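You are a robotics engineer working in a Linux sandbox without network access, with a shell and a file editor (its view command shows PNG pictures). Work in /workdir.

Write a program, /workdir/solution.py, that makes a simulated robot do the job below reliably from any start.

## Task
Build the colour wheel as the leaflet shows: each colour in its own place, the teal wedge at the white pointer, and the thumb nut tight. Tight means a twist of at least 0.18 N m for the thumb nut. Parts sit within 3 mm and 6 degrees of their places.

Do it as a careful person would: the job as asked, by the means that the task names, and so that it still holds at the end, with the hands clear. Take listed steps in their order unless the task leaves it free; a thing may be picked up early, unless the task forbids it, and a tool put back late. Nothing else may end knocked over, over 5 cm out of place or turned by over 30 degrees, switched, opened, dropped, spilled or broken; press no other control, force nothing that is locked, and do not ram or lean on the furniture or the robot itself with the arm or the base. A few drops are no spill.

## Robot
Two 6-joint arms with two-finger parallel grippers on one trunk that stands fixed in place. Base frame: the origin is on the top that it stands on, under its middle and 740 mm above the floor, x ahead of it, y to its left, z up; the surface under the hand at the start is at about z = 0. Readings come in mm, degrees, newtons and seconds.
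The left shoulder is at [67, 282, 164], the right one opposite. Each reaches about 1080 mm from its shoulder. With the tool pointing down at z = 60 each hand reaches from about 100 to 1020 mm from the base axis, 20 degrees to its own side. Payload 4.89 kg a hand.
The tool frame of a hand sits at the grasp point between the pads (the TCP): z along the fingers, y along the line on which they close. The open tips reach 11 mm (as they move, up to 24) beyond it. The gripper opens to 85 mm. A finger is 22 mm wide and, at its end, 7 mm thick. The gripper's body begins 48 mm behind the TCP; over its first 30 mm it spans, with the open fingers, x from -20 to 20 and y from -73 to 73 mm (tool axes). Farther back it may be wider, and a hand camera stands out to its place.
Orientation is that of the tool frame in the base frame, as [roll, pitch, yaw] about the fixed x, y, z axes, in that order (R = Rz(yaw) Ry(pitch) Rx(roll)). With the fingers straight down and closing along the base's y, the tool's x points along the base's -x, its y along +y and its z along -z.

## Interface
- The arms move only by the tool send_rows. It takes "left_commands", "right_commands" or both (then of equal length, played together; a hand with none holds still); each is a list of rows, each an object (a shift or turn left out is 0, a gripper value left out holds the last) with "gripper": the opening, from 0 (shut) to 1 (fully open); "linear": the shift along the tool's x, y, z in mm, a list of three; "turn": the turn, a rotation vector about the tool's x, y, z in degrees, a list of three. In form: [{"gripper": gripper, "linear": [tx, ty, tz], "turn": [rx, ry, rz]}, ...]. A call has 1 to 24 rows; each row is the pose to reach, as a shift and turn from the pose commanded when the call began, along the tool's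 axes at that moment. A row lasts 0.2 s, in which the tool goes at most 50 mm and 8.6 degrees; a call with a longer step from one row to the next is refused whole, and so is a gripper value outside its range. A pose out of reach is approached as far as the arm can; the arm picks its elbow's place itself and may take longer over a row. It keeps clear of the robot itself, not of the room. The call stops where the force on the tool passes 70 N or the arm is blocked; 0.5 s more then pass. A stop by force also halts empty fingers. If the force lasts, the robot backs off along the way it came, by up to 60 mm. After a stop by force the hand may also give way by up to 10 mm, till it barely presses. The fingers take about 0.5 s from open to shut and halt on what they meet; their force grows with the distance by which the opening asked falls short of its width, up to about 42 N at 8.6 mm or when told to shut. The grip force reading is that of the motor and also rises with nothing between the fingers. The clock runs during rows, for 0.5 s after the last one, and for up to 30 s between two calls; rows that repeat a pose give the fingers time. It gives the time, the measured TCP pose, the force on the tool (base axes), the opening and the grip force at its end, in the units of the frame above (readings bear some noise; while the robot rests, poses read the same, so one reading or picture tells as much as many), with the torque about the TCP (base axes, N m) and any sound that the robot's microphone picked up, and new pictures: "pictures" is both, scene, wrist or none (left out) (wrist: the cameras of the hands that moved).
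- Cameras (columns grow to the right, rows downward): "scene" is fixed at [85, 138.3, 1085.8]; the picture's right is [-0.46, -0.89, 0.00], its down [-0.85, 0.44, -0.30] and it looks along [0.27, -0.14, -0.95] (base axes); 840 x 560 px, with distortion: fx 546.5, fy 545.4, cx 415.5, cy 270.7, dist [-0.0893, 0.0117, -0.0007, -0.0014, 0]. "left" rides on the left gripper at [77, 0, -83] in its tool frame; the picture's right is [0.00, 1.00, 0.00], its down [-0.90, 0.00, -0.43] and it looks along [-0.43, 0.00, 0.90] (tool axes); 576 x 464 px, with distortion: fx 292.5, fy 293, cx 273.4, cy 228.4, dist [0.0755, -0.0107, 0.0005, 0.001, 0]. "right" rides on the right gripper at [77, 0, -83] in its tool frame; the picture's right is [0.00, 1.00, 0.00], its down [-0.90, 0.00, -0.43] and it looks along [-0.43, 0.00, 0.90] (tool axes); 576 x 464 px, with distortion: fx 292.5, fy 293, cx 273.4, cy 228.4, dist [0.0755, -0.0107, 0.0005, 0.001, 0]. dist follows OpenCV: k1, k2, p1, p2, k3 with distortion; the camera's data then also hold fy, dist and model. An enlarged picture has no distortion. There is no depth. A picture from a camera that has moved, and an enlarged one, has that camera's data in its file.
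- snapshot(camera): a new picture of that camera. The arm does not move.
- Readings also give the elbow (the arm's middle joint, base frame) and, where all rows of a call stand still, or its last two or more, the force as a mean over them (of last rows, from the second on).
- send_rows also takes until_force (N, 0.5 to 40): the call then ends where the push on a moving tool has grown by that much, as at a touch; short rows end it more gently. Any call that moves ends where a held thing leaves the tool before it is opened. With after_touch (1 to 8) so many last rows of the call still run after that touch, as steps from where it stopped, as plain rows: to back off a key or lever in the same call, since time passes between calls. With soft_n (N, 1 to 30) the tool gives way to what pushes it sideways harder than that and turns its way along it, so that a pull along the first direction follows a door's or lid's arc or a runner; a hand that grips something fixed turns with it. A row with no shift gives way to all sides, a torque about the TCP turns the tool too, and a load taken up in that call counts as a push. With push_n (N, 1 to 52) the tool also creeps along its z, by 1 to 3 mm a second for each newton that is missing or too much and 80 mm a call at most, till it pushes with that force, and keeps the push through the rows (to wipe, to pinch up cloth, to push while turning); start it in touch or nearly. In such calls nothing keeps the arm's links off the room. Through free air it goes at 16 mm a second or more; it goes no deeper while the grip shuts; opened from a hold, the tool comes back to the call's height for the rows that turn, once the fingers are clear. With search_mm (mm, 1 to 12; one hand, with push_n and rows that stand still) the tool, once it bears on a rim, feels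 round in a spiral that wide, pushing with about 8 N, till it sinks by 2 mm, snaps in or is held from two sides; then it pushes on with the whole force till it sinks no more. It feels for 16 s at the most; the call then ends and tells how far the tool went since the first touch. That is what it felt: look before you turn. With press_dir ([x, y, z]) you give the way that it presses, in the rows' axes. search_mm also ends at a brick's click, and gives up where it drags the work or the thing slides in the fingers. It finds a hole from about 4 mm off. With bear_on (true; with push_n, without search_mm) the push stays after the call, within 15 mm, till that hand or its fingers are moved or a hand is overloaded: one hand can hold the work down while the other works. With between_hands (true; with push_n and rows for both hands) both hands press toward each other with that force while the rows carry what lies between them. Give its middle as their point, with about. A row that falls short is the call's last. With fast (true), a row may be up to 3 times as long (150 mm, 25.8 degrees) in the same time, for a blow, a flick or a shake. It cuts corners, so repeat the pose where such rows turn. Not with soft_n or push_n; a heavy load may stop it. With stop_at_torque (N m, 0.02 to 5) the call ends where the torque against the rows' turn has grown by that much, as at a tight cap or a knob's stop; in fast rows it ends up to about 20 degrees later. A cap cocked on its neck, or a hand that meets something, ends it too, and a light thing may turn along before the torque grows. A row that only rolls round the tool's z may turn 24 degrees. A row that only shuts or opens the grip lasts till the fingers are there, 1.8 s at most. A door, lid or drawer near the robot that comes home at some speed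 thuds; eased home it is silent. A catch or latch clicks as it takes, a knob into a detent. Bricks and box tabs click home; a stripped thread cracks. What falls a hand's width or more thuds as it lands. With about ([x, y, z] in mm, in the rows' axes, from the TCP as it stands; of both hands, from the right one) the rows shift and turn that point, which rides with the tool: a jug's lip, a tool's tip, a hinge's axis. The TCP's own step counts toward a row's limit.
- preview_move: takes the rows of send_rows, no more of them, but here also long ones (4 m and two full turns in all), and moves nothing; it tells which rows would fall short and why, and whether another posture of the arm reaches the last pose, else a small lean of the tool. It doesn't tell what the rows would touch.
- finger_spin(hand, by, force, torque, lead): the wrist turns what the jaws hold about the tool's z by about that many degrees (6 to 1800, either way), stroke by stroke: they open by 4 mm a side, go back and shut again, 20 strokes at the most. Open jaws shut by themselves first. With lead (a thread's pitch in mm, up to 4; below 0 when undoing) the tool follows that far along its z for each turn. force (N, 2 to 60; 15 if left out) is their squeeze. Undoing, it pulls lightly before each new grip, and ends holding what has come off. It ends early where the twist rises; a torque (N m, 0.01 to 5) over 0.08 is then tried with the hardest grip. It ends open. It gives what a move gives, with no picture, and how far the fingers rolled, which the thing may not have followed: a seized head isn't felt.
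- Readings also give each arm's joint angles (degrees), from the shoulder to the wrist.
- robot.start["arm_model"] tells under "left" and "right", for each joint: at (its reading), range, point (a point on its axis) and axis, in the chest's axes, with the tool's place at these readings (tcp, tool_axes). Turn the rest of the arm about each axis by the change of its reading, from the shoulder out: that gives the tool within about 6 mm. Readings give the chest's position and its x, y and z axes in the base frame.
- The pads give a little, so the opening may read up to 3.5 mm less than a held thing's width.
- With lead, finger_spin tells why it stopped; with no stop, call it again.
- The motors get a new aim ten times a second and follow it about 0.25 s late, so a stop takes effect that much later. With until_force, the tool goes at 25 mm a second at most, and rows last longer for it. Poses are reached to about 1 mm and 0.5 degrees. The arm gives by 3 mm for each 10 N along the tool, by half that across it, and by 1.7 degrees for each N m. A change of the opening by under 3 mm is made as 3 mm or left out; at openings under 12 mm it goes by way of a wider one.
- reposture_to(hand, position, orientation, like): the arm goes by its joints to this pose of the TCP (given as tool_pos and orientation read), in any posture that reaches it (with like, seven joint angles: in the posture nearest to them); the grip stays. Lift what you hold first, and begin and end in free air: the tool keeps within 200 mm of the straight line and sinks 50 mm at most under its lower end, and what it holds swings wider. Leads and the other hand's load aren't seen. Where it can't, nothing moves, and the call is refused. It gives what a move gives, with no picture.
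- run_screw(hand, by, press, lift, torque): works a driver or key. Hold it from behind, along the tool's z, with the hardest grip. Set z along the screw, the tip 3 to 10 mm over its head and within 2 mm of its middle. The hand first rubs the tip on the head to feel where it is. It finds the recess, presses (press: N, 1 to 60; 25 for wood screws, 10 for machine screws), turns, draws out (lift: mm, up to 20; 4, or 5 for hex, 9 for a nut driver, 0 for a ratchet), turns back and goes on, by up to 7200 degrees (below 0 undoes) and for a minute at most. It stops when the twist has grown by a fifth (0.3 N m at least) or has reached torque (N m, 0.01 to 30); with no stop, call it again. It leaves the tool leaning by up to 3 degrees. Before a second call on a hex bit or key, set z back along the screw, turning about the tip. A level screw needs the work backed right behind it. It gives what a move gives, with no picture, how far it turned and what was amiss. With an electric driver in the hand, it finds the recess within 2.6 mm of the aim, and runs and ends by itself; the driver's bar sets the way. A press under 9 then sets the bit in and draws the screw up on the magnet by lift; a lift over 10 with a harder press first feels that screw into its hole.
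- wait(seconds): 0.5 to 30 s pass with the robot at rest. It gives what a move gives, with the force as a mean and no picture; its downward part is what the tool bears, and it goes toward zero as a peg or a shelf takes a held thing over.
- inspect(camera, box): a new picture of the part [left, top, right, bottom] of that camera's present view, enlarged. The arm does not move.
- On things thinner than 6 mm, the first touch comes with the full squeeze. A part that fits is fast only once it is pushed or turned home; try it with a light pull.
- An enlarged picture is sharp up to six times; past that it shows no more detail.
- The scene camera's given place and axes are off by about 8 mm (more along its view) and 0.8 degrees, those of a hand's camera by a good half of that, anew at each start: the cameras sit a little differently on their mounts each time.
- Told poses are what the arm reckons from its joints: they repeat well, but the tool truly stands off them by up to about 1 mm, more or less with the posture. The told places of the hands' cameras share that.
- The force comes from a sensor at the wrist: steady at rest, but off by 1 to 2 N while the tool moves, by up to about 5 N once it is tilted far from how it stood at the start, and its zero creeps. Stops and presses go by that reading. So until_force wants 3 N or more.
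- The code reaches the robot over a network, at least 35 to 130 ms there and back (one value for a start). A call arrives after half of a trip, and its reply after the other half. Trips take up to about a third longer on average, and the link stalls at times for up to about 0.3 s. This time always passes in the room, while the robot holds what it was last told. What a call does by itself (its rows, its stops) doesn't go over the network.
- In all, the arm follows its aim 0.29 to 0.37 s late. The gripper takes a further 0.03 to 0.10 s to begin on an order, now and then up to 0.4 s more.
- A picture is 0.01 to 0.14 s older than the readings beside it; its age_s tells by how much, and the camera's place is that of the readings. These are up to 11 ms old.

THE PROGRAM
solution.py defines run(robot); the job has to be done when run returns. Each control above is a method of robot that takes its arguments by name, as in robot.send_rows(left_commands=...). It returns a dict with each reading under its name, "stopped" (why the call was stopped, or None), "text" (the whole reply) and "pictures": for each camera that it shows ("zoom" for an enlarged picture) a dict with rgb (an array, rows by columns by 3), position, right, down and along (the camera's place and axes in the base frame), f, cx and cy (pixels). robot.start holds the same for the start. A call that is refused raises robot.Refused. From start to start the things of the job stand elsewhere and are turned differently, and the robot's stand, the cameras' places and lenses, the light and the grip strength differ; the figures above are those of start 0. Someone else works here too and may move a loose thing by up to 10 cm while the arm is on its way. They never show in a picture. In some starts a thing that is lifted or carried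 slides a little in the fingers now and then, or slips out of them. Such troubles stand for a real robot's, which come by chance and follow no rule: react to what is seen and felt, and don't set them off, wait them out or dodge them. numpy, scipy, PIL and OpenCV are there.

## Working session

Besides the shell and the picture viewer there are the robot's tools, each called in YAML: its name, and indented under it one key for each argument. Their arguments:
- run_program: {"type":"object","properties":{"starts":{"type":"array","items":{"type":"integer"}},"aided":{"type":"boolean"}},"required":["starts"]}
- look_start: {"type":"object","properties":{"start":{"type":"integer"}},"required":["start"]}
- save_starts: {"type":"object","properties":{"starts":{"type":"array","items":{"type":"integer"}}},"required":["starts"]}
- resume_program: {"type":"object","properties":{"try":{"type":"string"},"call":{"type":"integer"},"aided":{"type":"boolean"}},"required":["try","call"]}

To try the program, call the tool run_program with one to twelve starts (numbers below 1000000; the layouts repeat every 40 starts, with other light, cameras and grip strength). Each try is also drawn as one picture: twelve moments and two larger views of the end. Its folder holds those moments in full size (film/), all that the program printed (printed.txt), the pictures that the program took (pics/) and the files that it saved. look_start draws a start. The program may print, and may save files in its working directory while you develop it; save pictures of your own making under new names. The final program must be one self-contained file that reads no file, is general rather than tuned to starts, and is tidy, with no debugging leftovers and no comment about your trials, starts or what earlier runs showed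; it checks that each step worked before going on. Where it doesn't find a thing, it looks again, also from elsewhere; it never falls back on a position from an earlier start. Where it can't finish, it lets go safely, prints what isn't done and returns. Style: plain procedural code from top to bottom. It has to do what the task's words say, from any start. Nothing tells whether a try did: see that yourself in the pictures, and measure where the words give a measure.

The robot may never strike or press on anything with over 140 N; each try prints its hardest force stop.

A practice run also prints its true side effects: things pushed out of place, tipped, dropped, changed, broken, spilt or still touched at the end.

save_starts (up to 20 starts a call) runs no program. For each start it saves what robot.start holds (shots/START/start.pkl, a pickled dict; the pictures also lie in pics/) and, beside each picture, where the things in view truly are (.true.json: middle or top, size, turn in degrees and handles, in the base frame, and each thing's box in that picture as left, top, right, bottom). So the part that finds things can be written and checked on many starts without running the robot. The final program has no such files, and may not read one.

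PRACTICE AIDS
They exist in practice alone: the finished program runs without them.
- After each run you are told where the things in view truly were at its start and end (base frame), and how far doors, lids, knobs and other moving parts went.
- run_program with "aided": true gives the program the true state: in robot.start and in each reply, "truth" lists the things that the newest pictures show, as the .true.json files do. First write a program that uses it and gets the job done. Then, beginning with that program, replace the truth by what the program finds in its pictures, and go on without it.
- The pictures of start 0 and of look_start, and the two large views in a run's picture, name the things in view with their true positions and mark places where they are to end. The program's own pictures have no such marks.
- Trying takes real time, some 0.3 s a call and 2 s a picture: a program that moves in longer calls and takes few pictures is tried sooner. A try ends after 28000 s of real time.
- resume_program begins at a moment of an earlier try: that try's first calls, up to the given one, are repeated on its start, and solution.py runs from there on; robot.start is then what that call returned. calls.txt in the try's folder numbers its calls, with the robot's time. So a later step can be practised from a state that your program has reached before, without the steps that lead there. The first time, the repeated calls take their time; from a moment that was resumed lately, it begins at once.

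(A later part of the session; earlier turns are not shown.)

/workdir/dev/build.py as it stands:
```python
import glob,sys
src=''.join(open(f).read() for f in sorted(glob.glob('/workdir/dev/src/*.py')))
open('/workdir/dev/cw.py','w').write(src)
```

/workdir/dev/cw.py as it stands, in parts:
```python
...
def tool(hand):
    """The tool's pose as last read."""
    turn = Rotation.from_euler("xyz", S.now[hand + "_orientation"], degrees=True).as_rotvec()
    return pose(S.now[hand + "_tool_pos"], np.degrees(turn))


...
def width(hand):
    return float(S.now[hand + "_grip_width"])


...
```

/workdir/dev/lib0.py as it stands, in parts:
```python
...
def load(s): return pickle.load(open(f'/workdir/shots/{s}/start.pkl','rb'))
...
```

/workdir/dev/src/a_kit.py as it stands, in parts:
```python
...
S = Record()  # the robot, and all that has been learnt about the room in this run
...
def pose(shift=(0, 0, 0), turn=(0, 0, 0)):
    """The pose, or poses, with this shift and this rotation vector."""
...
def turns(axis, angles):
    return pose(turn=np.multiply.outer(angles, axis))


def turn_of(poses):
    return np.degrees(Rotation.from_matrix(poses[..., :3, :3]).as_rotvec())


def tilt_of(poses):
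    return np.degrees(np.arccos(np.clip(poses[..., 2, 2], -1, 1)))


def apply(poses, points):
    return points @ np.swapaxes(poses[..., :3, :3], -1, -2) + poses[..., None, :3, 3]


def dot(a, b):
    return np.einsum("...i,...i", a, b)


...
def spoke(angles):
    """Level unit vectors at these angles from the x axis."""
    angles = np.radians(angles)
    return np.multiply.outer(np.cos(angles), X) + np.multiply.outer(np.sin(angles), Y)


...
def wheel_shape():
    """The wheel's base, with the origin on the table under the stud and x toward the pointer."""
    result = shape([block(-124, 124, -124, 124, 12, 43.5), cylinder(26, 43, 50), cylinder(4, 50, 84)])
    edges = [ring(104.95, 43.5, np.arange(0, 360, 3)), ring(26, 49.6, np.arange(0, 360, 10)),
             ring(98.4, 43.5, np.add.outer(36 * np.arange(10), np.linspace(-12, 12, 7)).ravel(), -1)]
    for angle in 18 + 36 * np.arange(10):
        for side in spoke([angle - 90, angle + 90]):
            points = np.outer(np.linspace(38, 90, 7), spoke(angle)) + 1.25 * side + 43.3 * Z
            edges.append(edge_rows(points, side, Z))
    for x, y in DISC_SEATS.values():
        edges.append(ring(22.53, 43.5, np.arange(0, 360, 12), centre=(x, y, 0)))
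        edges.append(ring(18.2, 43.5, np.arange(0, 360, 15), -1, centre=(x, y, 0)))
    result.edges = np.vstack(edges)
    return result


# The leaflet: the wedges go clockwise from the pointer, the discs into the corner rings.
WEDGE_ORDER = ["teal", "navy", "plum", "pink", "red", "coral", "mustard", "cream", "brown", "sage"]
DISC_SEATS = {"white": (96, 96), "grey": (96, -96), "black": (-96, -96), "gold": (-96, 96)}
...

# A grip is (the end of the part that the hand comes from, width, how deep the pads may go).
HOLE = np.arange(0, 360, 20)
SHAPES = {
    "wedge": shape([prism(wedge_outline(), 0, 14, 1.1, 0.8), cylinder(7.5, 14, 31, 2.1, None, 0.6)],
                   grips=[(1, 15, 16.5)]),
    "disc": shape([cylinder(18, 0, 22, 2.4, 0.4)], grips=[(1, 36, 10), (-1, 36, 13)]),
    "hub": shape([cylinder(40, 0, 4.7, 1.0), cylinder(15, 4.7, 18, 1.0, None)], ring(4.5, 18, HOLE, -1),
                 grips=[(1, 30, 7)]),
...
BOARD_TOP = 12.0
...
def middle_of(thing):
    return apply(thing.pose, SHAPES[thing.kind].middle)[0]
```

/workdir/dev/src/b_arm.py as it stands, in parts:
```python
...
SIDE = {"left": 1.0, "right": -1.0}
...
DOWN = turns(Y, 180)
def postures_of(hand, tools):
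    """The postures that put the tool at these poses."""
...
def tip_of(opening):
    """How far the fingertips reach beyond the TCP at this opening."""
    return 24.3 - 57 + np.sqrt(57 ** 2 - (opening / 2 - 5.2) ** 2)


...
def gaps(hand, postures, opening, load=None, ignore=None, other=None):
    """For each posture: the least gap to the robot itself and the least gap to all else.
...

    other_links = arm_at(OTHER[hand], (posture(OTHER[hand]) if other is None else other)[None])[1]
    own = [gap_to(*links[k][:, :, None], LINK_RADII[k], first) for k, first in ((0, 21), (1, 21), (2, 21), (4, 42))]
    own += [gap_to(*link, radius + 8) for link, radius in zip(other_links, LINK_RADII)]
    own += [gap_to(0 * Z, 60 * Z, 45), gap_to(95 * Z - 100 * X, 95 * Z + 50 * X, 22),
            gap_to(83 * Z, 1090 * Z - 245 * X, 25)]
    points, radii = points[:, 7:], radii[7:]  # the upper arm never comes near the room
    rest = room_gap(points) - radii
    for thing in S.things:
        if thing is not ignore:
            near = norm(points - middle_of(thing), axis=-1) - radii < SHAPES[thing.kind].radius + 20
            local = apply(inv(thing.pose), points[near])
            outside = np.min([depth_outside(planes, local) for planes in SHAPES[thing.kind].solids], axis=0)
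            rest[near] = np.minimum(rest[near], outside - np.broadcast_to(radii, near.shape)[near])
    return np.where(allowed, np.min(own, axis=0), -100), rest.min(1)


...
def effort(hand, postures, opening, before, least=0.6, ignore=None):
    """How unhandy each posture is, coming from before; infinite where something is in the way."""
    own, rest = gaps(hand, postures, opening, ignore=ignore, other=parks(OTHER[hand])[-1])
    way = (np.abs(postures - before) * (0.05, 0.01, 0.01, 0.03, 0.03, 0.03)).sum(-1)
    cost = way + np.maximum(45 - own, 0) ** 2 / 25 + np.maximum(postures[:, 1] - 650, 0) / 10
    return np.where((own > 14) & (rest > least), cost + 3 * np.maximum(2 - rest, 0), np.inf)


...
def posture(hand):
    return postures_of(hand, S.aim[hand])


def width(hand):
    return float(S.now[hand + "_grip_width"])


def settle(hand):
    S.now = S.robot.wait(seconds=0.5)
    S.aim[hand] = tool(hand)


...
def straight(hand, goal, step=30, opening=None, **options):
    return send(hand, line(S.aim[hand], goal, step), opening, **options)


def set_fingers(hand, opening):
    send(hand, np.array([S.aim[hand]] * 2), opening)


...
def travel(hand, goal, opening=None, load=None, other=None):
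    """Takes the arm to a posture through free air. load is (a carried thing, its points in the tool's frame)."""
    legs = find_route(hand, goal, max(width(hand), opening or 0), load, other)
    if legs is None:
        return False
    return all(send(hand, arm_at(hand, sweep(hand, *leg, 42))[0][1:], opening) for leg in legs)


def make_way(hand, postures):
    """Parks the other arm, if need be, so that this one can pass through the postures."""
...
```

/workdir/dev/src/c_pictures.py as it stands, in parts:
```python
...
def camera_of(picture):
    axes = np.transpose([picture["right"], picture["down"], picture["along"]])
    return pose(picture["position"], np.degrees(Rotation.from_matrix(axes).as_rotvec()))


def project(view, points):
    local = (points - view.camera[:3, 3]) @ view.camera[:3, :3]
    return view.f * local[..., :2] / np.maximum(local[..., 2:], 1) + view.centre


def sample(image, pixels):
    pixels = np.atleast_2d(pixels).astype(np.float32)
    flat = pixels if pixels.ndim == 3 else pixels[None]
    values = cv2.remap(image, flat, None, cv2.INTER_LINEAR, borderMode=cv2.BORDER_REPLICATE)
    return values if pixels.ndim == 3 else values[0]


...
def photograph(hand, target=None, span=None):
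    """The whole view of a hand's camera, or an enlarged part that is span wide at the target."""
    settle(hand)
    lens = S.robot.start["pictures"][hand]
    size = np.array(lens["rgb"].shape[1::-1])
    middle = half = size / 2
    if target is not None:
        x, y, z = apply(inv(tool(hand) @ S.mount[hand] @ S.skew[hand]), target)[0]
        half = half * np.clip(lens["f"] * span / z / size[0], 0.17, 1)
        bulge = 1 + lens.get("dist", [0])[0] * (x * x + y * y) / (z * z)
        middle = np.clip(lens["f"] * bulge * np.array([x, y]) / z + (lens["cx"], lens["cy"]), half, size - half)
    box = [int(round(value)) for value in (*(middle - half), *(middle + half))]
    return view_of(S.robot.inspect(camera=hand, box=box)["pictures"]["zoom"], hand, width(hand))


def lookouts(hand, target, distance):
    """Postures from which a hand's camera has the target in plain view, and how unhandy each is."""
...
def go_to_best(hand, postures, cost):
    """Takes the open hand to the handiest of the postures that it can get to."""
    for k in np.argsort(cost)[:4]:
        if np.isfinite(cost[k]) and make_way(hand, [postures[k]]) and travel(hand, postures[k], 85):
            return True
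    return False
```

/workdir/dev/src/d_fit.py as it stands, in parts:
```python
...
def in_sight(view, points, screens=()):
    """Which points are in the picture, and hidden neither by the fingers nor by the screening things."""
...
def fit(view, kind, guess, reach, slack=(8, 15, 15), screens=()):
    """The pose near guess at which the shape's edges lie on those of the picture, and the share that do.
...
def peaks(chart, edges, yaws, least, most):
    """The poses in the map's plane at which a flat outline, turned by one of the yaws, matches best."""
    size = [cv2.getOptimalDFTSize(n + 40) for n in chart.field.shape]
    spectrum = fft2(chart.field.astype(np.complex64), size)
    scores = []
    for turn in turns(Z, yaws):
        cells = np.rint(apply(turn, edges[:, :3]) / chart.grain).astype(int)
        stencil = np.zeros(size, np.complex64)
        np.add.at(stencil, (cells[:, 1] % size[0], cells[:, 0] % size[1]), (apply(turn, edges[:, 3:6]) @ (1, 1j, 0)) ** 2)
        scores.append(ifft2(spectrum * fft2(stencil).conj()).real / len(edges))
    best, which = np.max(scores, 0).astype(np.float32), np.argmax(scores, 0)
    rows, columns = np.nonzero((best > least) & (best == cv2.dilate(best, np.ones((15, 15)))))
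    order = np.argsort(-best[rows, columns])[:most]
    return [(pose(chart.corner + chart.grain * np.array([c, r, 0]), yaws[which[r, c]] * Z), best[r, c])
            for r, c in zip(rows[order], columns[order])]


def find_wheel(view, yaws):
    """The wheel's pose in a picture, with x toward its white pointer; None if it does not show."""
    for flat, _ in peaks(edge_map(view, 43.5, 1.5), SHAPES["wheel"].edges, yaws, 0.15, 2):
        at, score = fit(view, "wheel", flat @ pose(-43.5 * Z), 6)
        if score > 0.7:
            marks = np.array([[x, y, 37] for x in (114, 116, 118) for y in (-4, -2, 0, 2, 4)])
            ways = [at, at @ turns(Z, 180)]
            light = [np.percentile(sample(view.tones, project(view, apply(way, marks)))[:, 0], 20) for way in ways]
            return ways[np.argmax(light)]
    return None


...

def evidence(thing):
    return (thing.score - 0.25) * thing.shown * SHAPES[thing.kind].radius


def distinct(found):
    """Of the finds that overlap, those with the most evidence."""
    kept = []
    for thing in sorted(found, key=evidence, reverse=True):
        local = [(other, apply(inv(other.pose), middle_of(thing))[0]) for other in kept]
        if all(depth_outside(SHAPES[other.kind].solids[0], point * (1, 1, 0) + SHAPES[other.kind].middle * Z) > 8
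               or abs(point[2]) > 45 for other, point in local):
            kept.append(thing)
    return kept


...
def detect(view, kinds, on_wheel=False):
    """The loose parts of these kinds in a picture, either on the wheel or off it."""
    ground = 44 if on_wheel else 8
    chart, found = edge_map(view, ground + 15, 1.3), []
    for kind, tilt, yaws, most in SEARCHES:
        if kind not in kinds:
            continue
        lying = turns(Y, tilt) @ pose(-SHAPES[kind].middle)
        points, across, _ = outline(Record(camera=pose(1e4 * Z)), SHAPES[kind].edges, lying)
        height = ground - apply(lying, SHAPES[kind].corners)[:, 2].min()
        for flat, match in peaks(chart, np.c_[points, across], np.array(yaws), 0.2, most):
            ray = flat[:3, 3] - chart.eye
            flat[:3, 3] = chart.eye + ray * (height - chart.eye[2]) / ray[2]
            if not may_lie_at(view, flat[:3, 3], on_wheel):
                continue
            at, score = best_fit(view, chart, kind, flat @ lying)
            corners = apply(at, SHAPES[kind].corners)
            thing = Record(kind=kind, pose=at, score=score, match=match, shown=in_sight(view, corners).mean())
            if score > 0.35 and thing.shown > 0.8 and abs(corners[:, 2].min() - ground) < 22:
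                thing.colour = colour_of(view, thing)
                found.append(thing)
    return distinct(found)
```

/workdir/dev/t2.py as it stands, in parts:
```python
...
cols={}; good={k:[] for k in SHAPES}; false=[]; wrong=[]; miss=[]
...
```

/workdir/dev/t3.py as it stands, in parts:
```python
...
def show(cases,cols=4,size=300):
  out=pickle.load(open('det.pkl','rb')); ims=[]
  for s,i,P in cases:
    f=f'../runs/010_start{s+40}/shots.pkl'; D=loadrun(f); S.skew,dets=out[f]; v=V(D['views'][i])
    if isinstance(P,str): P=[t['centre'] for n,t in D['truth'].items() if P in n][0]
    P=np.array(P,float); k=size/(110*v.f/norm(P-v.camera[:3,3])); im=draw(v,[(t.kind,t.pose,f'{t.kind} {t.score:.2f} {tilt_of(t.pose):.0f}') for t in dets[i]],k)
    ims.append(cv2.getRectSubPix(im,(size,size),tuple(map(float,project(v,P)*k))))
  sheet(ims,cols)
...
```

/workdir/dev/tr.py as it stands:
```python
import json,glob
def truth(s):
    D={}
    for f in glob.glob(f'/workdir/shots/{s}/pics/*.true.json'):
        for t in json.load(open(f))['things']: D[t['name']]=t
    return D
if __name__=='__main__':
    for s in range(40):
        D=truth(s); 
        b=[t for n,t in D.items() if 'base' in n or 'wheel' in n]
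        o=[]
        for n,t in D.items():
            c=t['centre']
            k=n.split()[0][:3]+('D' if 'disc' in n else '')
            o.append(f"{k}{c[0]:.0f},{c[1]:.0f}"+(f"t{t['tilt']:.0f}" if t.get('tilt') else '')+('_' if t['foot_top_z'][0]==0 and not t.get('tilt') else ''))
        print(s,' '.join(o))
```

```bash
cd /workdir/dev; export OMP_NUM_THREADS=1 OPENBLAS_NUM_THREADS=1; cat t2.py; python3 - <<'E'
import pickle,numpy as np
s=pickle.load(open('/workdir/shots/0/start.pkl','rb'))
for j in s['arm_model']['left']['joints'] if isinstance(s['arm_model']['left'],dict) and 'joints' in s['arm_model']['left'] else [s['arm_model']['left']]: print(j)
D=pickle.load(open('/workdir/runs/010_start40/shots.pkl','rb'))
for v in D['views'][:8]+D['views'][-2:]: print(v['tag'],v['p']['rgb'].shape,round(v['p']['f']))
E
python3 - <<'E'
import sys; sys.path.insert(0,'/workdir/dev')
import tr,pickle,glob
for s in range(40):
    for n,t in tr.truth(s).items():
        if 'nut' in n: print(s,t['centre'],t['tilt'],t['foot_top_z'],t['size'],end=' | ')
for f in sorted(glob.glob('/workdir/runs/010*/shots.pkl')):
    t=pickle.load(open(f,'rb'))['truth'].get('thumb nut'); print(f[-12:-10],t and (t['centre'],t['tilt'],t['foot_top_z']))
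E
```

```text
from tv import *
import tr
np.set_printoptions(precision=1,suppress=True,linewidth=170)
out=pickle.load(open('det.pkl','rb'))
NUT={0:(248,-368,26),2:(148,-342,14),7:(180,-396,14),9:(282,-419,26),10:(246,-217,14),20:(227,-440,14),13:(91,-46,14),17:(211,-408,14),38:(264,-415,14),34:(234,-478,14)}
K=lambda n:[k for k in('wedge','disc','hub','washer','nut') if k in n][0]
cols={}; good={k:[] for k in SHAPES}; false=[]; wrong=[]; miss=[]
for f,(skew,dets) in out.items():
    D=loadrun(f); S.skew=skew; T={n:t for n,t in D['truth'].items() if any(k in n for k in('wedge','disc','hub','washer','nut'))}
    s=int(f.split('start')[1].split('/')[0])%40
    T.pop('thumb nut',0)
    if s in NUT: T['nut']=dict(centre=NUT[s],tilt=180*(s in(2,13)))
    if s==2: T['grey sample disc']=dict(centre=(268,479,19),tilt=35)
    seen={}
    for i,(u,L) in enumerate(zip(D['views'],dets)):
        keep=[]
        for t in L:
            if all(norm((middle_of(t)-middle_of(k))[:2])>20 for k in keep): keep.append(t)
        for t in keep:
            c=middle_of(t); n=min(T,key=lambda n:norm((c-T[n]['centre'])[:2])); e=c-T[n]['centre']
            if norm(e[:2])<9 and K(n)==t.kind: good[t.kind].append((t.score,t.match,norm(e[:2]),abs(e[2]),abs(tilt_of(t.pose)-T[n]['tilt']),s,i,n)); cols.setdefault(n.replace('thumb ',''),[]).append(t.colour); seen[n]=max(seen.get(n,0),t.score)
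            elif t.score>.3: false.append((round(t.score,2),t.kind,s,i,n if norm(e[:2])<40 else '',(c-D['B']).round().tolist(),round(float(tilt_of(t.pose))),(t.colour*100).round().tolist()))
    miss+=[(s,n,round(seen.get(n,0),2)) for n in T if seen.get(n,0)<.55]
for k,g in good.items():
    if g: a=np.array([x[:5] for x in g]); print(k,len(g),'score',np.percentile(a[:,0],[0,10,50])*100,'match',np.percentile(a[:,1],[0,10,50])*100,'xy z tilt',[np.percentile(a[:,j],[50,90,100]) for j in(2,3,4)])
print('bad tilt',[(x[5:],round(x[0],2),round(x[4])) for g in good.values() for x in g if x[4]>10 and x[0]>.45])
print('miss',miss); print(len(false)); [print(x) for x in sorted(false)[::-1][:12]]

if len(sys.argv)>1:
  for n,c in cols.items(): c=np.array(c)*100; print(n,len(c),np.median(c,0).round(),c.std(0),c.min(0).round(),c.max(0).round())
{'at': [-2.79, -4.5, 0.0, 97.74, 93.23, 90.0, -2.8], 'range': [[-170.0, 170.0], [-95.0, 112.0], [0.0, 0.0], [2.0, 164.0], [-66.0, 273.0], [-170.0, 170.0], [-175.0, 175.0]], 'point': [[60.0, 420.0, 0.0], [66.7, 282.2, 0.0], [66.7, 282.2, 0.0], [27.0, 411.4, 423.7], [417.9, 430.4, 401.6], [424.1, 303.6, 401.6], [524.0, 308.4, 301.6]], 'axis': [[0.0, 0.0, -1.0], [-0.0487, 0.9988, 0.0], [0.0, 0.0, 0.0], [-0.0487, 0.9988, 0.0], [0.0487, -0.9988, 0.0], [0.9988, 0.0487, -0.0001], [0.0001, 0.0, 1.0]], 'slides': [False, False, False, False, False, False, False], 'tcp': [523.9, 308.4, 159.5], 'tool_axes': [[-1.0, 0.0001, 0.0001], [0.0001, 1.0, 0.0], [-0.0001, 0.0, -1.0]]}
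find (461, 576, 3) 303
cal (461, 576, 3) 486
cal (461, 576, 3) 489
cal (461, 576, 3) 488
cal (461, 576, 3) 486
survey (461, 576, 3) 494
survey (461, 576, 3) 494
survey (461, 576, 3) 493
close steel washer (461, 576, 3) 832
close thumb nut (461, 576, 3) 829
2 [148.0, -342.0, 14.0] 180 [0.0, 27.0] [30.0, 30.0, 27.0] | 10 [246.0, -217.0, 14.0] 0 [0.0, 27.0] [30.0, 30.0, 27.0] | 16 [275.0, -358.0, 26.0] 0 [12.0, 39.0] [30.0, 30.0, 27.0] | 18 [207.0, -151.0, 26.0] 0 [12.0, 39.0] [30.0, 30.0, 27.0] | 27 [170.0, -263.0, 14.0] 0 [0.0, 27.0] [30.0, 30.0, 27.0] | 31 [210.0, -363.0, 26.0] 0 [12.0, 39.0] [30.0, 30.0, 27.0] | 33 [280.0, -410.0, 14.0] 0 [0.0, 27.0] [30.0, 30.0, 27.0] | 40 ([248.0, -368.0, 26.0], 0, [12.0, 39.0])
42 None
47 None
49 None
50 None
53 None
57 None
60 ([227.0, -440.0, 14.0], 0, [0.0, 27.0])
74 None
78 None
```

```bash
cd /workdir/dev; export OMP_NUM_THREADS=1 OPENBLAS_NUM_THREADS=1; python3 build.py; cat >> t2.py <<'E'
if len(sys.argv)>2:
  for n,c in cols.items():
    if 'disc' in n or 'nut' in n or 'washer' in n: print(n,sorted((np.array(c)[:,0]*100).round().astype(int).tolist()))
E
python3 t2.py 1 2 | tail -36
```

```text
63
(0.66, 'nut', 34, 9, 'gold sample disc', [-60.0, 368.0, 31.0], 19, [49.0, -1.0, 32.0])
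(0.63, 'disc', 2, 14, '', [149.0, -77.0, 23.0], 72, [-11.0, -0.0, 1.0])
(0.61, 'nut', 20, 17, '', [-137.0, -303.0, 22.0], 58, [-9.0, 0.0, 1.0])
(0.61, 'disc', 0, 15, '', [148.0, -85.0, 31.0], 74, [-10.0, 1.0, 0.0])
(0.57, 'nut', 9, 18, '', [-145.0, -318.0, 18.0], 84, [-3.0, -0.0, 0.0])
(0.57, 'nut', 2, 15, 'teal wedge', [-147.0, -310.0, 17.0], 56, [-4.0, -1.0, -0.0])
(0.57, 'disc', 34, 15, '', [149.0, -86.0, 23.0], 74, [-7.0, 1.0, 1.0])
(0.56, 'nut', 10, 7, 'cream wedge', [-179.0, 347.0, 19.0], 83, [14.0, -14.0, -18.0])
(0.56, 'nut', 2, 8, '', [-111.0, 132.0, 23.0], 66, [-9.0, 0.0, -1.0])
(0.55, 'nut', 0, 10, '', [-124.0, 423.0, 24.0], 78, [11.0, 1.0, 0.0])
(0.54, 'nut', 38, 19, 'mustard wedge', [62.0, -187.0, 25.0], 61, [-21.0, 0.0, 0.0])
(0.53, 'nut', 38, 11, 'cream wedge', [-62.0, 309.0, 19.0], 92, [47.0, -9.0, -8.0])
sage wedge 40 [ -1. -37.  11.] [1.8 1.  0.6] [ -7. -39.  10.] [  1. -35.  12.]
coral wedge 11 [18. 27.  1.] [4.2 3.2 0.9] [ 6. 19. -1.] [20. 31.  2.]
pink wedge 20 [ 32.  12. -23.] [3.1 4.1 0.4] [ 25.  -1. -24.] [ 37.  17. -22.]
navy wedge 19 [-24. -32. -44.] [4.8 1.5 1.3] [-36. -35. -45.] [-15. -28. -41.]
cream wedge 32 [35. -9. -8.] [9.3 2.6 1.9] [  4. -19. -15.] [45. -8. -6.]
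black sample disc 23 [-63. -13. -19.] [4.9 0.4 0.8] [-71. -14. -21.] [-54. -12. -18.]
gold sample disc 23 [ 1.  4. 31.] [10.4  1.3  1.2] [-10.  -1.  27.] [28.  6. 34.]
white sample disc 27 [ 40. -13. -17.] [6.6 2.1 1.6] [ 24. -20. -22.] [ 52. -12. -15.]
grey sample disc 29 [ -1. -17. -20.] [11.4  0.5  0.9] [-37. -18. -22.] [ 16. -15. -18.]
plum wedge 34 [-26.  24. -41.] [2.7 1.8 2.4] [-31.  20. -46.] [-20.  27. -37.]
mustard wedge 22 [12.  0. 39.] [3.1 3.  4.7] [ 8. -5. 32.] [20.  6. 52.]
brown wedge 10 [-32.   9.  -8.] [3.3 0.9 0.5] [-40.   8.  -9.] [-29.  11.  -7.]
hub plate 20 [ 31. -13. -10.] [4.2 2.  2.2] [ 25. -17. -16.] [43. -9. -7.]
steel washer 38 [ 10. -13. -17.] [23.8  2.4  2.1] [-26. -17. -23.] [ 56.  -7. -13.]
nut 17 [13. -1. 21.] [18.2  7.6 10.3] [-46. -15.  -9.] [29.  7. 29.]
teal wedge 30 [ -0. -69. -22.] [7.5 3.4 1. ] [-19. -73. -23.] [ 12. -56. -19.]
red wedge 20 [-28.  64. -15.] [5.6 4.  0.7] [-48.  58. -16.] [-21.  73. -14.]
black sample disc [-71, -69, -68, -68, -67, -66, -66, -66, -65, -65, -65, -63, -63, -61, -59, -58, -58, -58, -57, -57, -56, -55, -54]
gold sample disc [-10, -6, -6, -5, -5, -5, -4, -4, -4, -3, 0, 1, 7, 9, 10, 11, 11, 12, 12, 15, 17, 24, 28]
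white sample disc [24, 29, 30, 30, 35, 36, 37, 38, 38, 39, 39, 39, 40, 40, 40, 41, 42, 42, 43, 45, 45, 47, 47, 48, 48, 50, 52]
grey sample disc [-37, -35, -18, -16, -12, -10, -7, -6, -3, -2, -2, -1, -1, -1, -1, -1, 0, 1, 1, 1, 2, 2, 4, 4, 4, 7, 8, 9, 16]
steel washer [-26, -20, -20, -16, -15, -14, -12, -11, -10, -8, -8, -4, -4, -4, -1, 1, 5, 6, 6, 14, 25, 28, 28, 29, 30, 31, 32, 33, 34, 35, 38, 40, 42, 44, 44, 44, 50, 56]
nut [-46, -12, -7, -3, -2, 9, 11, 12, 13, 15, 17, 19, 22, 22, 25, 28, 29]
```

```bash
cd /workdir/dev && python3 - <<'E'
import re
def sub(f,a,b):
    s=open('src/'+f).read(); assert s.count(a)==1,(f,a,s.count(a)); open('src/'+f,'w').write(s.replace(a,b))
sub('b_arm.py','for thing in S.things:\n        if thing is not ignore:','for thing in S.things.values():\n        if thing is not ignore:')
sub('b_arm.py','np.maximum(postures[:, 1] - 650, 0) / 10','np.maximum(postures[:, 1] - 450, 0) ** 2 / 4000')
sub('c_pictures.py','    if target is not None:\n','    if span:\n')
sub('d_fit.py','''    """The wheel's pose in a picture, with x toward its white pointer; None if it does not show."""''','''    """The wheel's pose in a picture, turned by about one of the yaws; None if it does not show."""''')
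sub('d_fit.py','''        if score > 0.7:
            marks = np.array([[x, y, 37] for x in (114, 116, 118) for y in (-4, -2, 0, 2, 4)])
            ways = [at, at @ turns(Z, 180)]
            light = [np.percentile(sample(view.tones, project(view, apply(way, marks)))[:, 0], 20) for way in ways]
            return ways[np.argmax(light)]
''','''        if score > 0.55:
            return at
''')
sub('d_fit.py','''def evidence(thing):
    return (thing.score - 0.25) * thing.shown * SHAPES[thing.kind].radius
''','''def worth(find, name):
    """How well a find passes for the part of that name, by its edges and its colour."""
    kind, tones, sheen = KIT[name]
    misfit = norm((100 * find.colour - tones) / (sheen, 5, 5))
    return (find.score - 0.25) * find.shown - 0.012 * misfit ** 2 if find.kind == kind else -1


def evidence(find):
    return max(worth(find, name) for name in KIT) * SHAPES[find.kind].radius
''')
sub('d_fit.py','for thing in sorted(found, key=evidence, reverse=True):','for thing in sorted((find for find in found if evidence(find) > 0), key=evidence, reverse=True):')
sub('d_fit.py','for flat, match in peaks(chart','for flat in peaks(chart')
sub('d_fit.py','for flat, _ in peaks(edge_map','for flat in peaks(edge_map')
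sub('d_fit.py','score=score, match=match, shown','score=score, shown')
sub('d_fit.py','''    return [(pose(chart.corner + chart.grain * np.array([c, r, 0]), yaws[which[r, c]] * Z), best[r, c])
''','''    return [pose(chart.corner + chart.grain * np.array([c, r, 0]), yaws[which[r, c]] * Z)
''')
s=open('src/a_kit.py').read()
a=s.index('# The leaflet:'); b=s.index('# A grip is')
s=s[:a]+'''# The parts in the leaflet's order: kind, tones beside the wooden board (see colour_of) in
# hundredths, and how much the lightness varies with light and sheen.
KIT = {
    "teal wedge": ("wedge", (-1, -69, -21), 12), "navy wedge": ("wedge", (-24, -32, -43), 12),
    "plum wedge": ("wedge", (-26, 24, -41), 12), "pink wedge": ("wedge", (32, 12, -23), 12),
    "red wedge": ("wedge", (-28, 63, -15), 12), "coral wedge": ("wedge", (17, 28, 0), 12),
    "mustard wedge": ("wedge", (12, 0, 39), 12), "cream wedge": ("wedge", (32, -9, -8), 12),
    "brown wedge": ("wedge", (-32, 9, -8), 12), "sage wedge": ("wedge", (-1, -36, 11), 12),
    "white disc": ("disc", (40, -13, -17), 14), "grey disc": ("disc", (-6, -17, -20), 14),
    "black disc": ("disc", (-63, -13, -19), 14), "gold disc": ("disc", (4, 4, 31), 14),
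    "hub plate": ("hub", (31, -13, -10), 14), "washer": ("washer", (10, -13, -17), 30),
    "thumb nut": ("nut", (10, 4, 24), 25),
}
# Their seats, with x toward the pointer: the wedges go clockwise from it, the discs into the corner rings.
CORNERS = [(96, 96), (96, -96), (-96, -96), (-96, 96)]
SEATS = dict(zip(KIT, [turns(Z, -36 * k) @ pose((66, 0, 36)) for k in range(10)]
                 + [pose((x, y, 36)) for x, y in CORNERS] + [pose(height * Z) for height in (50, 68, 72)]))

'''+s[b:]
s=s.replace('in DISC_SEATS.values()','in CORNERS')
open('src/a_kit.py','w').write(s)
E
cat > src/e_search.py <<'E'


# ---------------------------------------------------------------- finding the wheel and the parts

def look(target, distance, span=None, hands=None, wrist=None):
    """A picture of the target by the hand that gets there best, with its wrist near the angles given."""
    options = [(hand, *lookouts(hand, target, distance)) for hand in hands or S.hands]
    for hand, postures, cost in sorted(options, key=lambda option: option[2].min()):
        if wrist is not None:
            cost = cost + np.abs(postures[:, 3:] - wrist).sum(1)
        if go_to_best(hand, postures, cost):
            return photograph(hand, target, span)
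    return None


def yaw_of(at):
    return np.degrees(np.arctan2(at[1, 0], at[0, 0]))


def locate_wheel():
    """Looks over the table until the wheel shows."""
    for hand, x, y in [("left", 340, 190), ("right", 340, -120), ("left", 340, 400), ("left", 300, 50),
                       ("right", 340, -380), ("left", 450, 250), ("right", 450, -200)]:
        view = look(np.array([x, y, 0.0]), 460, hands=[hand])
        at = view and find_wheel(view, np.arange(-88, 90, 4))
        if at is not None:
            S.wheel = S.things["wheel"] = Record(kind="wheel", pose=pose(at[:3, 3] * (1, 1, 0), yaw_of(at) * Z))
            return True
    return False


def note_pointer(view, at):
    """Adds to the count of how much lighter the wheel is at its far mark than at its near one."""
    marks = np.array([[x, y, 37] for x in (114, 116, 118) for y in (-4, -2, 0, 2, 4)])
    marks = apply(at @ turns(Z, [0, 180]), marks)
    if in_sight(view, marks.reshape(-1, 3)).all():
        far, near = np.percentile(sample(view.tones, project(view, marks))[..., 0], 20, axis=1)
        S.pointer += far - near


def calibrate(hand):
    """Learns how a hand's camera sits on its mount, from the wheel as seen with the wrist turned various ways."""
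    sightings = []
    for wrist in (0, 90, -110), (20, 90, -40), (-10, 105, 40), (0, 75, 110), (0, 90, 0), (-20, 80, -70):
        view = look(apply(S.wheel.pose, 44 * Z)[0], 290, 340, [hand], wrist)
        at = view and find_wheel(view, yaw_of(S.wheel.pose) + np.array([-1.5, 0, 1.5]))
        if at is not None:
            note_pointer(view, at)
            sightings.append((view.told, inv(view.camera) @ at))
        if len(sightings) == 4:
            break
    else:
        return
    marks = 100 * spoke([0, 90, 180, 270]) + 44 * Z

    def misfit(values):
        skew, wheel = pose(values[:3], values[3:6]), pose(values[6:9], values[9:])
        apart = [apply(told @ skew @ seen, marks) - apply(wheel, marks) for told, seen in sightings]
        return np.r_[np.ravel(apart), values[:11] / (8, 8, 8, 1, 1, 1, np.inf, np.inf, 0.3, 0.05, 0.05)]

    values = least_squares(misfit, np.r_[np.zeros(6), S.wheel.pose[:3, 3], turn_of(S.wheel.pose)]).x
    S.skew[hand], S.wheel_for[hand] = pose(values[:3], values[3:6]), pose(values[6:9], values[9:])
    S.hands.append(hand)
    S.wheel.pose = S.wheel_for[S.hands[0]]


def take_in(finds, names):
    """Shares out the kit's names among the finds and notes where the named parts lie. Tells whether all do."""
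    table = np.zeros((len(KIT), len(finds)))
    for row, name in enumerate(KIT):
        for column, find in enumerate(finds):
            stayed = name in S.things and norm(middle_of(find) - middle_of(S.things[name])) < 18
            table[row, column] = max(worth(find, name) + 0.1 * stayed, 0)
    named = {list(KIT)[row]: finds[column] for row, column in zip(*linear_sum_assignment(-table))
             if table[row, column] > 0.1}
    S.things.update({name: named[name] for name in names if name in named})
    return all(name in named for name in names)


def places(xs, ys):
    return apply(S.wheel.pose, np.array([(x, y, 20) for y in ys for x in xs]))


def survey():
    """Looks over the board on both sides of the wheel and notes the parts."""
    finds = []
    for target in places((50, -130), (380, 200, -200, -380)):
        view = look(target, 380, 440)
        finds += detect(view, SHAPES) if view else []
    take_in(distinct(finds), KIT)


def spot(name, target, distance, span):
    """Looks for one part around the target."""
    view = look(target, distance, span)
    if view is None:
        return False
    from_wheel = np.abs(apply(inv(S.wheel.pose), target)[0, :2]).max() - 124
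    finds = [find for on_wheel in (False, True) if (from_wheel < 0) == on_wheel or abs(from_wheel) < span / 3
             for find in detect(view, [KIT[name][0]], on_wheel)]
    return take_in(distinct(finds), [name])


def find_part(name):
    """Looks closely at a part. If it is not where it was, looks round that place and then everywhere."""
    targets = [*places((50, -130), (380, 200, 0, -200, -380)), *places((-40, -240), (470, 290, 100, -100, -290, -470))]
    if name in S.things:
        last = middle_of(S.things[name])
        if spot(name, last, 210, 170):
            return True
        targets = [last] + sorted(targets, key=lambda target: norm(target - last))
    return any(spot(name, target, 360, 380) and spot(name, middle_of(S.things[name]), 210, 170) for target in targets)
E
cat > src/f_handling.py <<'E'


# ---------------------------------------------------------------- choosing a grasp

SPINS = turns(Z, np.arange(0, 360, 15))
SPARE = 16  # how much wider than a part the fingers open to come round it
BACK = pose(-70 * Z)  # from a grasp to where the hand stands off and looks


def up(height):
    return pose(np.multiply.outer(height, Z))


def seat_of(name):
    """A part's seat in the wheel's frame."""
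    return turns(Z, 180 * (S.pointer < 0)) @ SEATS[name]


def grasps(kind):
    """The ways to hold a part, as the tool's pose in its frame; each may also be spun about the part's axis."""
    for end, across, depth in SHAPES[kind].grips:
        for lean in 0, 12, -12, 25, -25, 38, -38, 50, -50:
            height = depth + end * dot(np.abs(spoke(lean)), (8, 11, 0))
            at = up(height) @ turns(Y, 90 + 90 * end + lean) @ up(8 - tip_of(across))
            yield Record(tool=at, width=across, lean=abs(lean))


def work_effort(hand, tools, across, thing):
    """How unhandy it is to take or leave a part with the tool at each of these poses."""
    slant = tilt_of(DOWN @ tools)
    cost = np.where(slant < 56, slant / 3, np.inf)
    for at, opening in ((tools, across + SPARE), (tools, across), (tools @ BACK, across + SPARE),
                        (tools @ up(-25), across + SPARE), (up(25) @ tools, across)):
        free = np.isfinite(cost)
        if free.any():
            cost[free] += effort(hand, postures_of(hand, at[free]), opening, posture(hand), ignore=thing) / 3
    return cost


def rests(hand, thing, tilt):
    """Poses with this tilt in which a part could lie on free, handy spots of the board."""
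    spots = places((-70, -20, 30, 80), (-350, -300, -250, -200, 200, 250, 300, 350)) * (1, 1, 0)
    room = np.min([norm((spots - middle_of(other))[:, :2], axis=1) - SHAPES[other.kind].radius
                   for other in S.things.values() if other is not thing and other is not S.wheel] or [99], axis=0)
    room = room - SHAPES[thing.kind].radius
    cost = np.abs(postures_of(hand, pose(spots) @ DOWN)[:, 1] - 350) + 5 * np.maximum(70 - room, 0)
    lying = turns(Z, [90, 270, 60, 240, 120, 300] if tilt == 90 else [0]) @ turns(Y, tilt) @ pose(-SHAPES[thing.kind].middle)
    height = BOARD_TOP - apply(lying[0], SHAPES[thing.kind].corners)[:, 2].min()
    best = [k for k in np.argsort(cost) if room[k] > 6][:3]
    return (pose(spots[best] + height * Z)[:, None] @ lying).reshape(-1, 4, 4)


def rolled_level(thing):
    """A part's pose; a round part is taken as rolled about its axis so that its y is level."""
    if thing.kind == "wedge":
        return thing.pose
    axis = thing.pose[:3, 2]
    return pose(thing.pose[:3, 3]) @ turns(Z, np.degrees(np.arctan2(axis[1], axis[0]))) @ turns(Y, tilt_of(thing.pose))


def plan_grasp(name):
    """The best grasp that takes a part to its seat, or else to a rest from which it is easier to take."""
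    thing = S.things[name]
    spun = rolled_level(thing) @ SPINS
    options = [(hand, grasp, work_effort(hand, spun @ grasp.tool, grasp.width, thing))
               for hand in S.hands for grasp in grasps(thing.kind)]
    for tilt in None, 0, 90, 180:
        plans = []
        for hand, grasp, cost in options:
            if np.isinf(cost).all() or (tilt is None and thing.kind == "nut" and grasp.lean):
                continue
            goals = (S.wheel_for[hand] @ seat_of(name))[None] if tilt is None else rests(hand, thing, tilt)
            there = work_effort(hand, up(3) @ goals[:, None] @ SPINS @ grasp.tool, grasp.width, thing)
            cost = cost + (there[0] if tilt is None and thing.kind == "wedge" else there.min(initial=np.inf))
            spin = SPINS[cost.argmin()]
            plans.append(Record(cost=cost.min() + grasp.lean / 3, hand=hand, width=grasp.width, rest=tilt,
                                tool=spin @ grasp.tool, part=rolled_level(thing)))
        best = min(plans, key=lambda plan: plan.cost, default=None)
        if best and np.isfinite(best.cost):
            return best
    return None


# ---------------------------------------------------------------- taking a part and setting it down

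def holds(hand, thing):
    return -4.5 < width(hand) - thing.width < 3


def feel(hand, goal, step, force=5):
    """Moves slowly toward the goal and stops at a touch. Tells whether it got there untouched."""
    return straight(hand, goal, step, until_force=force)


def rise(hand, height):
    """Lifts the tool straight up, by that much or as far as the arm is free to."""
    tools = up(np.linspace(0, height, 13)) @ S.aim[hand]
    own = gaps(hand, postures_of(hand, tools), width(hand))[0]
    free = np.logical_and.accumulate(own > min(own[0] - 1, 14))
    return straight(hand, tools[max(free.sum() - 1, 0)], 12)


def let_go(hand, opening):
    """Opens the fingers and draws the hand back."""
    set_fingers(hand, opening)
    straight(hand, S.aim[hand] @ BACK, 18)


def pick(name, plan):
    """Stands off from a part, looks where it lies now, takes it and lifts it."""
    hand, thing = plan.hand, S.things[name]
    standoff = postures_of(hand, plan.part @ plan.tool @ BACK)
    if not (make_way(hand, [standoff, postures_of(hand, plan.part @ plan.tool)])
            and travel(hand, standoff, plan.width + SPARE)):
        return False
    view = photograph(hand, middle_of(thing), 130)
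    at, score = fit(view, thing.kind, plan.part, 4, (2, 0.2 if tilt_of(plan.part) % 179 < 1 else 5, 5))
    if score < 0.45 or norm((at - plan.part)[:3, 3]) > 8:
        return False
    thing.pose, thing.width, goal = at, plan.width, at @ plan.tool
    straight(hand, goal @ up(-45))
    if not feel(hand, goal, 4, 7):
        straight(hand, goal @ BACK, 15)
        return False
    set_fingers(hand, 0)
    if not holds(hand, thing):
        let_go(hand, plan.width + SPARE)
        return False
    if thing.kind == "washer" and "stand" not in S.things:
        S.things["stand"] = Record(kind="washer", pose=at)
    thing.held = inv(S.aim[hand]) @ at
    rise(hand, max(80 - at[2, 3], 30))
    return True


def carry(hand, thing, goals, height):
    """Carries a part to that height over the handiest of the goals, and gives that goal."""
    tools = goals @ inv(thing.held)
    cost = work_effort(hand, up(3) @ tools, thing.width, thing)
    load = thing, apply(thing.held, SHAPES[thing.kind].corners[::3])
    for k in np.argsort(cost)[:4]:
        if np.isfinite(cost[k]) and holds(hand, thing):
            above = postures_of(hand, up(height) @ tools[k])
            if make_way(hand, [above, postures_of(hand, tools[k])]) and travel(hand, above, load=load):
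                return goals[k]
    return None


def see_held(hand, thing):
    """Measures how a part sits in the fingers now."""
    thing.pose = tool(hand) @ thing.held
    view = photograph(hand, middle_of(thing), 3.2 * SHAPES[thing.kind].radius)
    at, score = fit(view, thing.kind, view.tool @ thing.held, 3, (3, 3, 5))
    if score < 0.7:
        tries = [fit(view, thing.kind, view.tool @ pose(shift, lean * Y) @ thing.held, 4, (4, 8, 8))
                 for shift in (0 * Z, 5 * Z, 5 * X, -5 * X) for lean in (0, -10, 10)]
        at, score = max(tries + [(at, score + 0.05)], key=lambda result: result[1])
    if score > 0.35:
        thing.pose, thing.held = at, inv(view.tool) @ at
    return score > 0.35


def see_wheel(hand):
    """The wheel's pose as this hand's camera has it from where it stands."""
    screens = [thing for thing in S.things.values() if thing is not S.wheel]
    at, score = fit(photograph(hand), "wheel", S.wheel_for[hand], 2.5, (1.5, 0.1, 0.3), screens)
    return at if score > 0.3 else S.wheel_for[hand]


def put_down(hand, thing, tilt):
    """Lays a held part on a free spot of the board."""
    goal = carry(hand, thing, (rests(hand, thing, tilt)[:, None] @ SPINS).reshape(-1, 4, 4), 50)
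    if goal is not None and see_held(hand, thing):
        straight(hand, up(14) @ goal @ inv(thing.held), 12)
        feel(hand, up(-5) @ goal @ inv(thing.held), 1.2)
        thing.pose = goal
        let_go(hand, thing.width + SPARE)


def put_in(hand, name):
    """Lines a held part up over its seat by eye and lowers it in by feel. Tells whether it went in."""
    thing, seat = S.things[name], seat_of(name)
    entry = (43.5 if thing.kind in ("wedge", "disc") else 84) - seat[2, 3]
    goals = S.wheel_for[hand] @ (seat[None] if thing.kind == "wedge" else seat @ SPINS)
    goal = carry(hand, thing, goals, max(entry + 20, 44))
    if goal is None:
        return False
    seat = inv(S.wheel_for[hand]) @ goal
    for gap in entry + 12, entry + 3, entry + 3, entry + 2, entry + 2, entry + 2:
        if not (holds(hand, thing) and see_held(hand, thing)):
            return False
        goal = see_wheel(hand) @ seat @ inv(thing.held)
        near = tool(hand)[2, 3] - goal[2, 3] < entry + 5
        if tool(hand)[2, 3] - goal[2, 3] < entry + 1:
            straight(hand, up(3) @ S.aim[hand])
        feel(hand, up(gap) @ goal, 4)
        if near:
            feel(hand, up(-2) @ goal, 1.0)
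            settle(hand)
            if tool(hand)[2, 3] - goal[2, 3] < (entry + 2 if thing.kind == "nut" else 3.5):
                thing.pose = tool(hand) @ thing.held
                return True
    return False


def check_seat(hand, name):
    """Whether a part is seen to lie in its seat."""
    thing = S.things[name]
    thing.pose = S.wheel_for[hand] @ seat_of(name)
    seat = see_wheel(hand) @ seat_of(name)
    view = photograph(hand, middle_of(thing), 3.6 * SHAPES[thing.kind].radius)
    screens = [other for other in S.things.values() if other is not thing]
    at, score = fit(view, thing.kind, seat, 3, (3, 4, 4), screens)
    return score > 0.4 and norm((at - seat)[:3, 3]) < 3 and norm(turn_of(at @ inv(seat))) < 5
E
cat > src/g_job.py <<'E'


# ---------------------------------------------------------------- the job

def tighten(hand):
    return True


def install(name):
    """Brings one part into its seat, with as many fresh looks and grasps as that takes."""
    for _ in range(8):
        if not find_part(name):
            return False
        plan = plan_grasp(name)
        if plan is None or not pick(name, plan):
            continue
        hand, thing = plan.hand, S.things[name]
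        if plan.rest is not None:
            put_down(hand, thing, plan.rest)
        elif put_in(hand, name):
            if thing.kind == "nut":
                return tighten(hand)
            let_go(hand, thing.width + 10)
            if check_seat(hand, name):
                return True
        elif holds(hand, thing):
            rise(hand, 45)
            put_down(hand, thing, 0)
        if width(hand) < thing.width + 4:
            if holds(hand, thing):
                return False
            thing.pose = tool(hand) @ thing.held
            thing.pose[2, 3] = 20
    return False


def begin(robot):
    S.robot, S.now = robot, robot.start
    S.aim = {hand: tool(hand) for hand in SIDE}
    S.mount = {hand: inv(tool(hand)) @ camera_of(robot.start["pictures"][hand]) for hand in SIDE}
    S.skew = {hand: np.eye(4) for hand in SIDE}
    S.board_tones = {hand: np.zeros(3) for hand in SIDE}
    S.wheel, S.wheel_for, S.pointer, S.hands, S.things = None, {}, 0.0, [], {}


def run(robot):
    begin(robot)
    if not locate_wheel():
        return
    for hand in SIDE:
        calibrate(hand)
    survey()
    for name in KIT:
        if not install(name):
            print("Not done:", name)
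            return
E
python3 build.py; python3 -c "import cw"; grep -n "start\b" /workdir/runs/010_start40/calls.txt | head -3; head -5 /workdir/runs/010_start40/calls.txt; ls /workdir/runs/010_start40; du -sh /workdir/runs; df -h /workdir | tail -1
```

```text
1 2.7 s send_rows
2 3.8 s wait
3 3.9 s inspect
4 7.1 s send_rows
5 8.2 s wait
calls.txt
film
film.png
pics
printed.txt
shots.pkl
solution.py
650M	/workdir/runs
/dev/vda        252G  2.3G   79G   3% /
```

```bash
cd /workdir/runs/010_start40; ls pics | head -12; ls pics | wc -l; cat pics/$(ls pics | grep json | grep -v true | tail -1); tail -3 calls.txt; ls -la pics | tail -3
```

```text
000_left.json
000_left.png
000_right.json
000_right.png
000_scene.json
000_scene.png
003_zoom.json
003_zoom.png
007_zoom.json
007_zoom.png
012_zoom.json
012_zoom.png
50
{"position": [264.6, -366.0, 245.3], "right": [0.8587, 0.5082, -0.0664], "down": [0.5107, -0.8374, 0.1949], "along": [0.0434, -0.2014, -0.9786], "f": 829.3, "cx": 290.7, "cy": 421.6, "age_s": 0.033}66 86.3 s send_rows
67 87.4 s wait
68 87.5 s inspect
-rw-r--r-- 1 agent agent 313973 Jan  1  1970 077_zoom.png
-rw-r--r-- 1 agent agent    198 Jan  1  1970 081_zoom.json
-rw-r--r-- 1 agent agent 319005 Jan  1  1970 081_zoom.png
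```

```bash
cd /workdir/dev && cat > wrap.py <<'E'
"""dev wrapper: logs to log.txt, saves fits and checkpoints"""
import sys,os,time,pickle,traceback,copy
import numpy as np, cv2
cv2.setNumThreads(1)
import cw
from cw import *
np.set_printoptions(precision=2,suppress=True,linewidth=200)
LOG=open('log.txt','a',buffering=1); depth=[0]; calls=[0]; stack=[]; cur=['']
def log(*a): print(f"{calls[0]:4d} {S.now['t'] if hasattr(S,'now') else 0:6.1f} "+' '*depth[0]+' '.join(str(x) for x in a),file=LOG)
def short(v):
    if isinstance(v,np.ndarray):
        if v.shape==(4,4): return f"<{v[:3,3].round(1)} t{tilt_of(v):.1f}>"
        return str(v.round(1)) if v.size<8 else f"arr{v.shape}"
    if isinstance(v,Record):
        if hasattr(v,'rgb'): return f"view({v.hand})"
        if hasattr(v,'cost'): return f"plan({v.hand} cost {v.cost:.0f} rest {v.rest} w{v.width} lean {180-tilt_of(v.tool):.0f} U{postures_of(v.hand,v.part@v.tool).round()})"
        return f"{v.kind}{middle_of(v).round(1)}t{tilt_of(v.pose):.0f}"+(f" s{v.score:.2f}" if hasattr(v,'score') else '')+(f" c{(v.colour*100).round()}" if hasattr(v,'colour') else '')
    if isinstance(v,(list,tuple)): return '['+', '.join(short(x) for x in v)+']'
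    if isinstance(v,dict): return '{..}'
    if isinstance(v,float): return f"{v:.2f}"
    return str(v)
class Proxy:
    def __init__(s,r): s.r=r; s.start=r.start; s.Refused=r.Refused
    def __getattr__(s,k):
        f=getattr(s.r,k)
        def g(**kw):
            r=f(**kw); calls[0]+=1
            if r.get('stopped') or k=='finger_spin' or 'search_mm' in kw or 'sound' in r['text'] or 'heard' in r['text']:
                h='left' if 'left_commands' in kw or kw.get('hand')=='left' else 'right'
                log('!',k,r.get('stopped'),'|',' '.join(l for l in r['text'].split('\n') if not l.startswith(('left_','right_','chest','t:')))[:420],'F',r.get(h+'_force'),'T',r.get(h+'_wrist_torque'),'P',r.get(h+'_tool_pos'),'w',r.get(h+'_grip_width'))
            return r
        return g
def state(): return {k:v for k,v in vars(S).items() if k not in('robot','now')}
def trace(n,args=True):
    f=getattr(cw,n)
    def g(*a,**k):
        if n=='install': cur[0]=a[0]
        if n in('install','tighten','put_in'): pickle.dump(state(),open(f'ck_{calls[0]:04d}_{n}_{cur[0].replace(" ","_")}.pkl','wb'))
        if args: log(n,*[short(x)[:70] for x in a])
        depth[0]+=1; stack.append(n); t=time.process_time()
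        try: r=f(*a,**k)
        finally: depth[0]-=1; stack.pop()
        if args or not(r is True or isinstance(r,np.ndarray)): log(' =',n,short(r),f"cpu{time.process_time()-t:.1f}" if time.process_time()-t>1 else '')
        return r
    setattr(cw,n,g)
def install_hooks():
    for n in 'locate_wheel calibrate survey install spot pick put_in put_down tighten'.split(): hasattr(cw,n) and trace(n)
    for n in 'plan_grasp detect check_seat carry travel make_way feel see_held see_wheel'.split(): hasattr(cw,n) and trace(n,False)
    fit0=cw.fit; os.makedirs('fits',exist_ok=True); cnt=[0]
    def save(view,**kw):
        v=copy.copy(view); del v.tones; v.rgb=cv2.imencode('.png',view.rgb)[1]; cnt[0]+=1
        pickle.dump(dict(view=v,name=cur[0],call=calls[0],**kw),open(f'fits/{cnt[0]:04d}_{stack[-1] if stack else ""}.pkl','wb')); return cnt[0]
    last=[None]
    def fit(view,kind,guess,reach,*a,**k):
        at,s=fit0(view,kind,guess,reach,*a,**k)
        if stack and stack[-1] in('pick','see_held','see_wheel','check_seat','put_in','tighten','inspect_wheel'):
            n=save(view,kind=kind,guess=guess,at=at,score=s,reach=reach,a=a) if last[0] is not view else ''; last[0]=view
            log('fit',n,stack[-1],kind,f"s{s:.2f}",'d',(at-guess)[:3,3].round(2),'r',turn_of(at@inv(guess)).round(1))
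        return at,s
    cw.fit=fit
    det0=cw.detect
    def detect(view,kinds,on_wheel=False):
        r=det0(view,kinds,on_wheel); log('saved',save(view,kinds=list(kinds),on_wheel=on_wheel,found=r,S={k:v for k,v in state().items() if k!='things'})); return r
    cw.detect=detect
def resume(robot,path):
    vars(S).update(pickle.load(open(path,'rb'))); S.robot=robot; S.now=robot.start
    s0=pickle.load(open('/workdir/shots/0/start.pkl','rb')); robot.start=dict(robot.start,pictures=s0['pictures'])
def main(robot,body=None):
    install_hooks(); p=Proxy(robot)
    try: (body or cw.run)(p)
    except Exception: log(traceback.format_exc()); print(traceback.format_exc()[-600:])
    log('END cpu',round(time.process_time()))
E
cat > /workdir/solution.py <<'E'
import os,sys
os.environ.setdefault('OMP_NUM_THREADS','1'); os.environ.setdefault('OPENBLAS_NUM_THREADS','1')
sys.path.insert(0,'/workdir/dev')
import wrap, cw
from wrap import *
def body(robot):
    cw.begin(robot); cw.locate_wheel()
    for h in SIDE: cw.calibrate(h)
    log('wheel',{h:short(w) for h,w in S.wheel_for.items()},S.pointer,[S.skew[h][:3,3] for h in SIDE])
    cw.survey()
    log({n:short(t) for n,t in S.things.items()})
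    for h in SIDE:
        for opening in (0,24):
            P=apply(S.wheel.pose,np.array([-140.,SIDE[h]*150,12]))[0] if opening<0 else apply(S.wheel.pose,np.array([110.,SIDE[h]*140,12]))[0]
            T=pose(P+100*Z)@DOWN
            if not (cw.make_way(h,[postures_of(h,T)]) and cw.travel(h,postures_of(h,T),opening)): continue
            straight(h,up(-68)@T); settle(h); f0=np.array(S.now[h+'_force']); out=[]
            for k in range(16):
                straight(h,up(-1)@S.aim[h]); S.now=robot.wait(seconds=.5); f=S.now[h+'_force'][2]-f0[2]; out.append((round(tool(h)[2,3]-12,2),round(f,1)))
                if abs(f)>6: break
            log('touch',h,width(h),tip_of(width(h)),out); straight(h,T)
    for n in list(KIT)[:3]: cw.install(n)
def run(robot): wrap.main(robot,body)
E
cd /workdir
```

```text
(no output)
```

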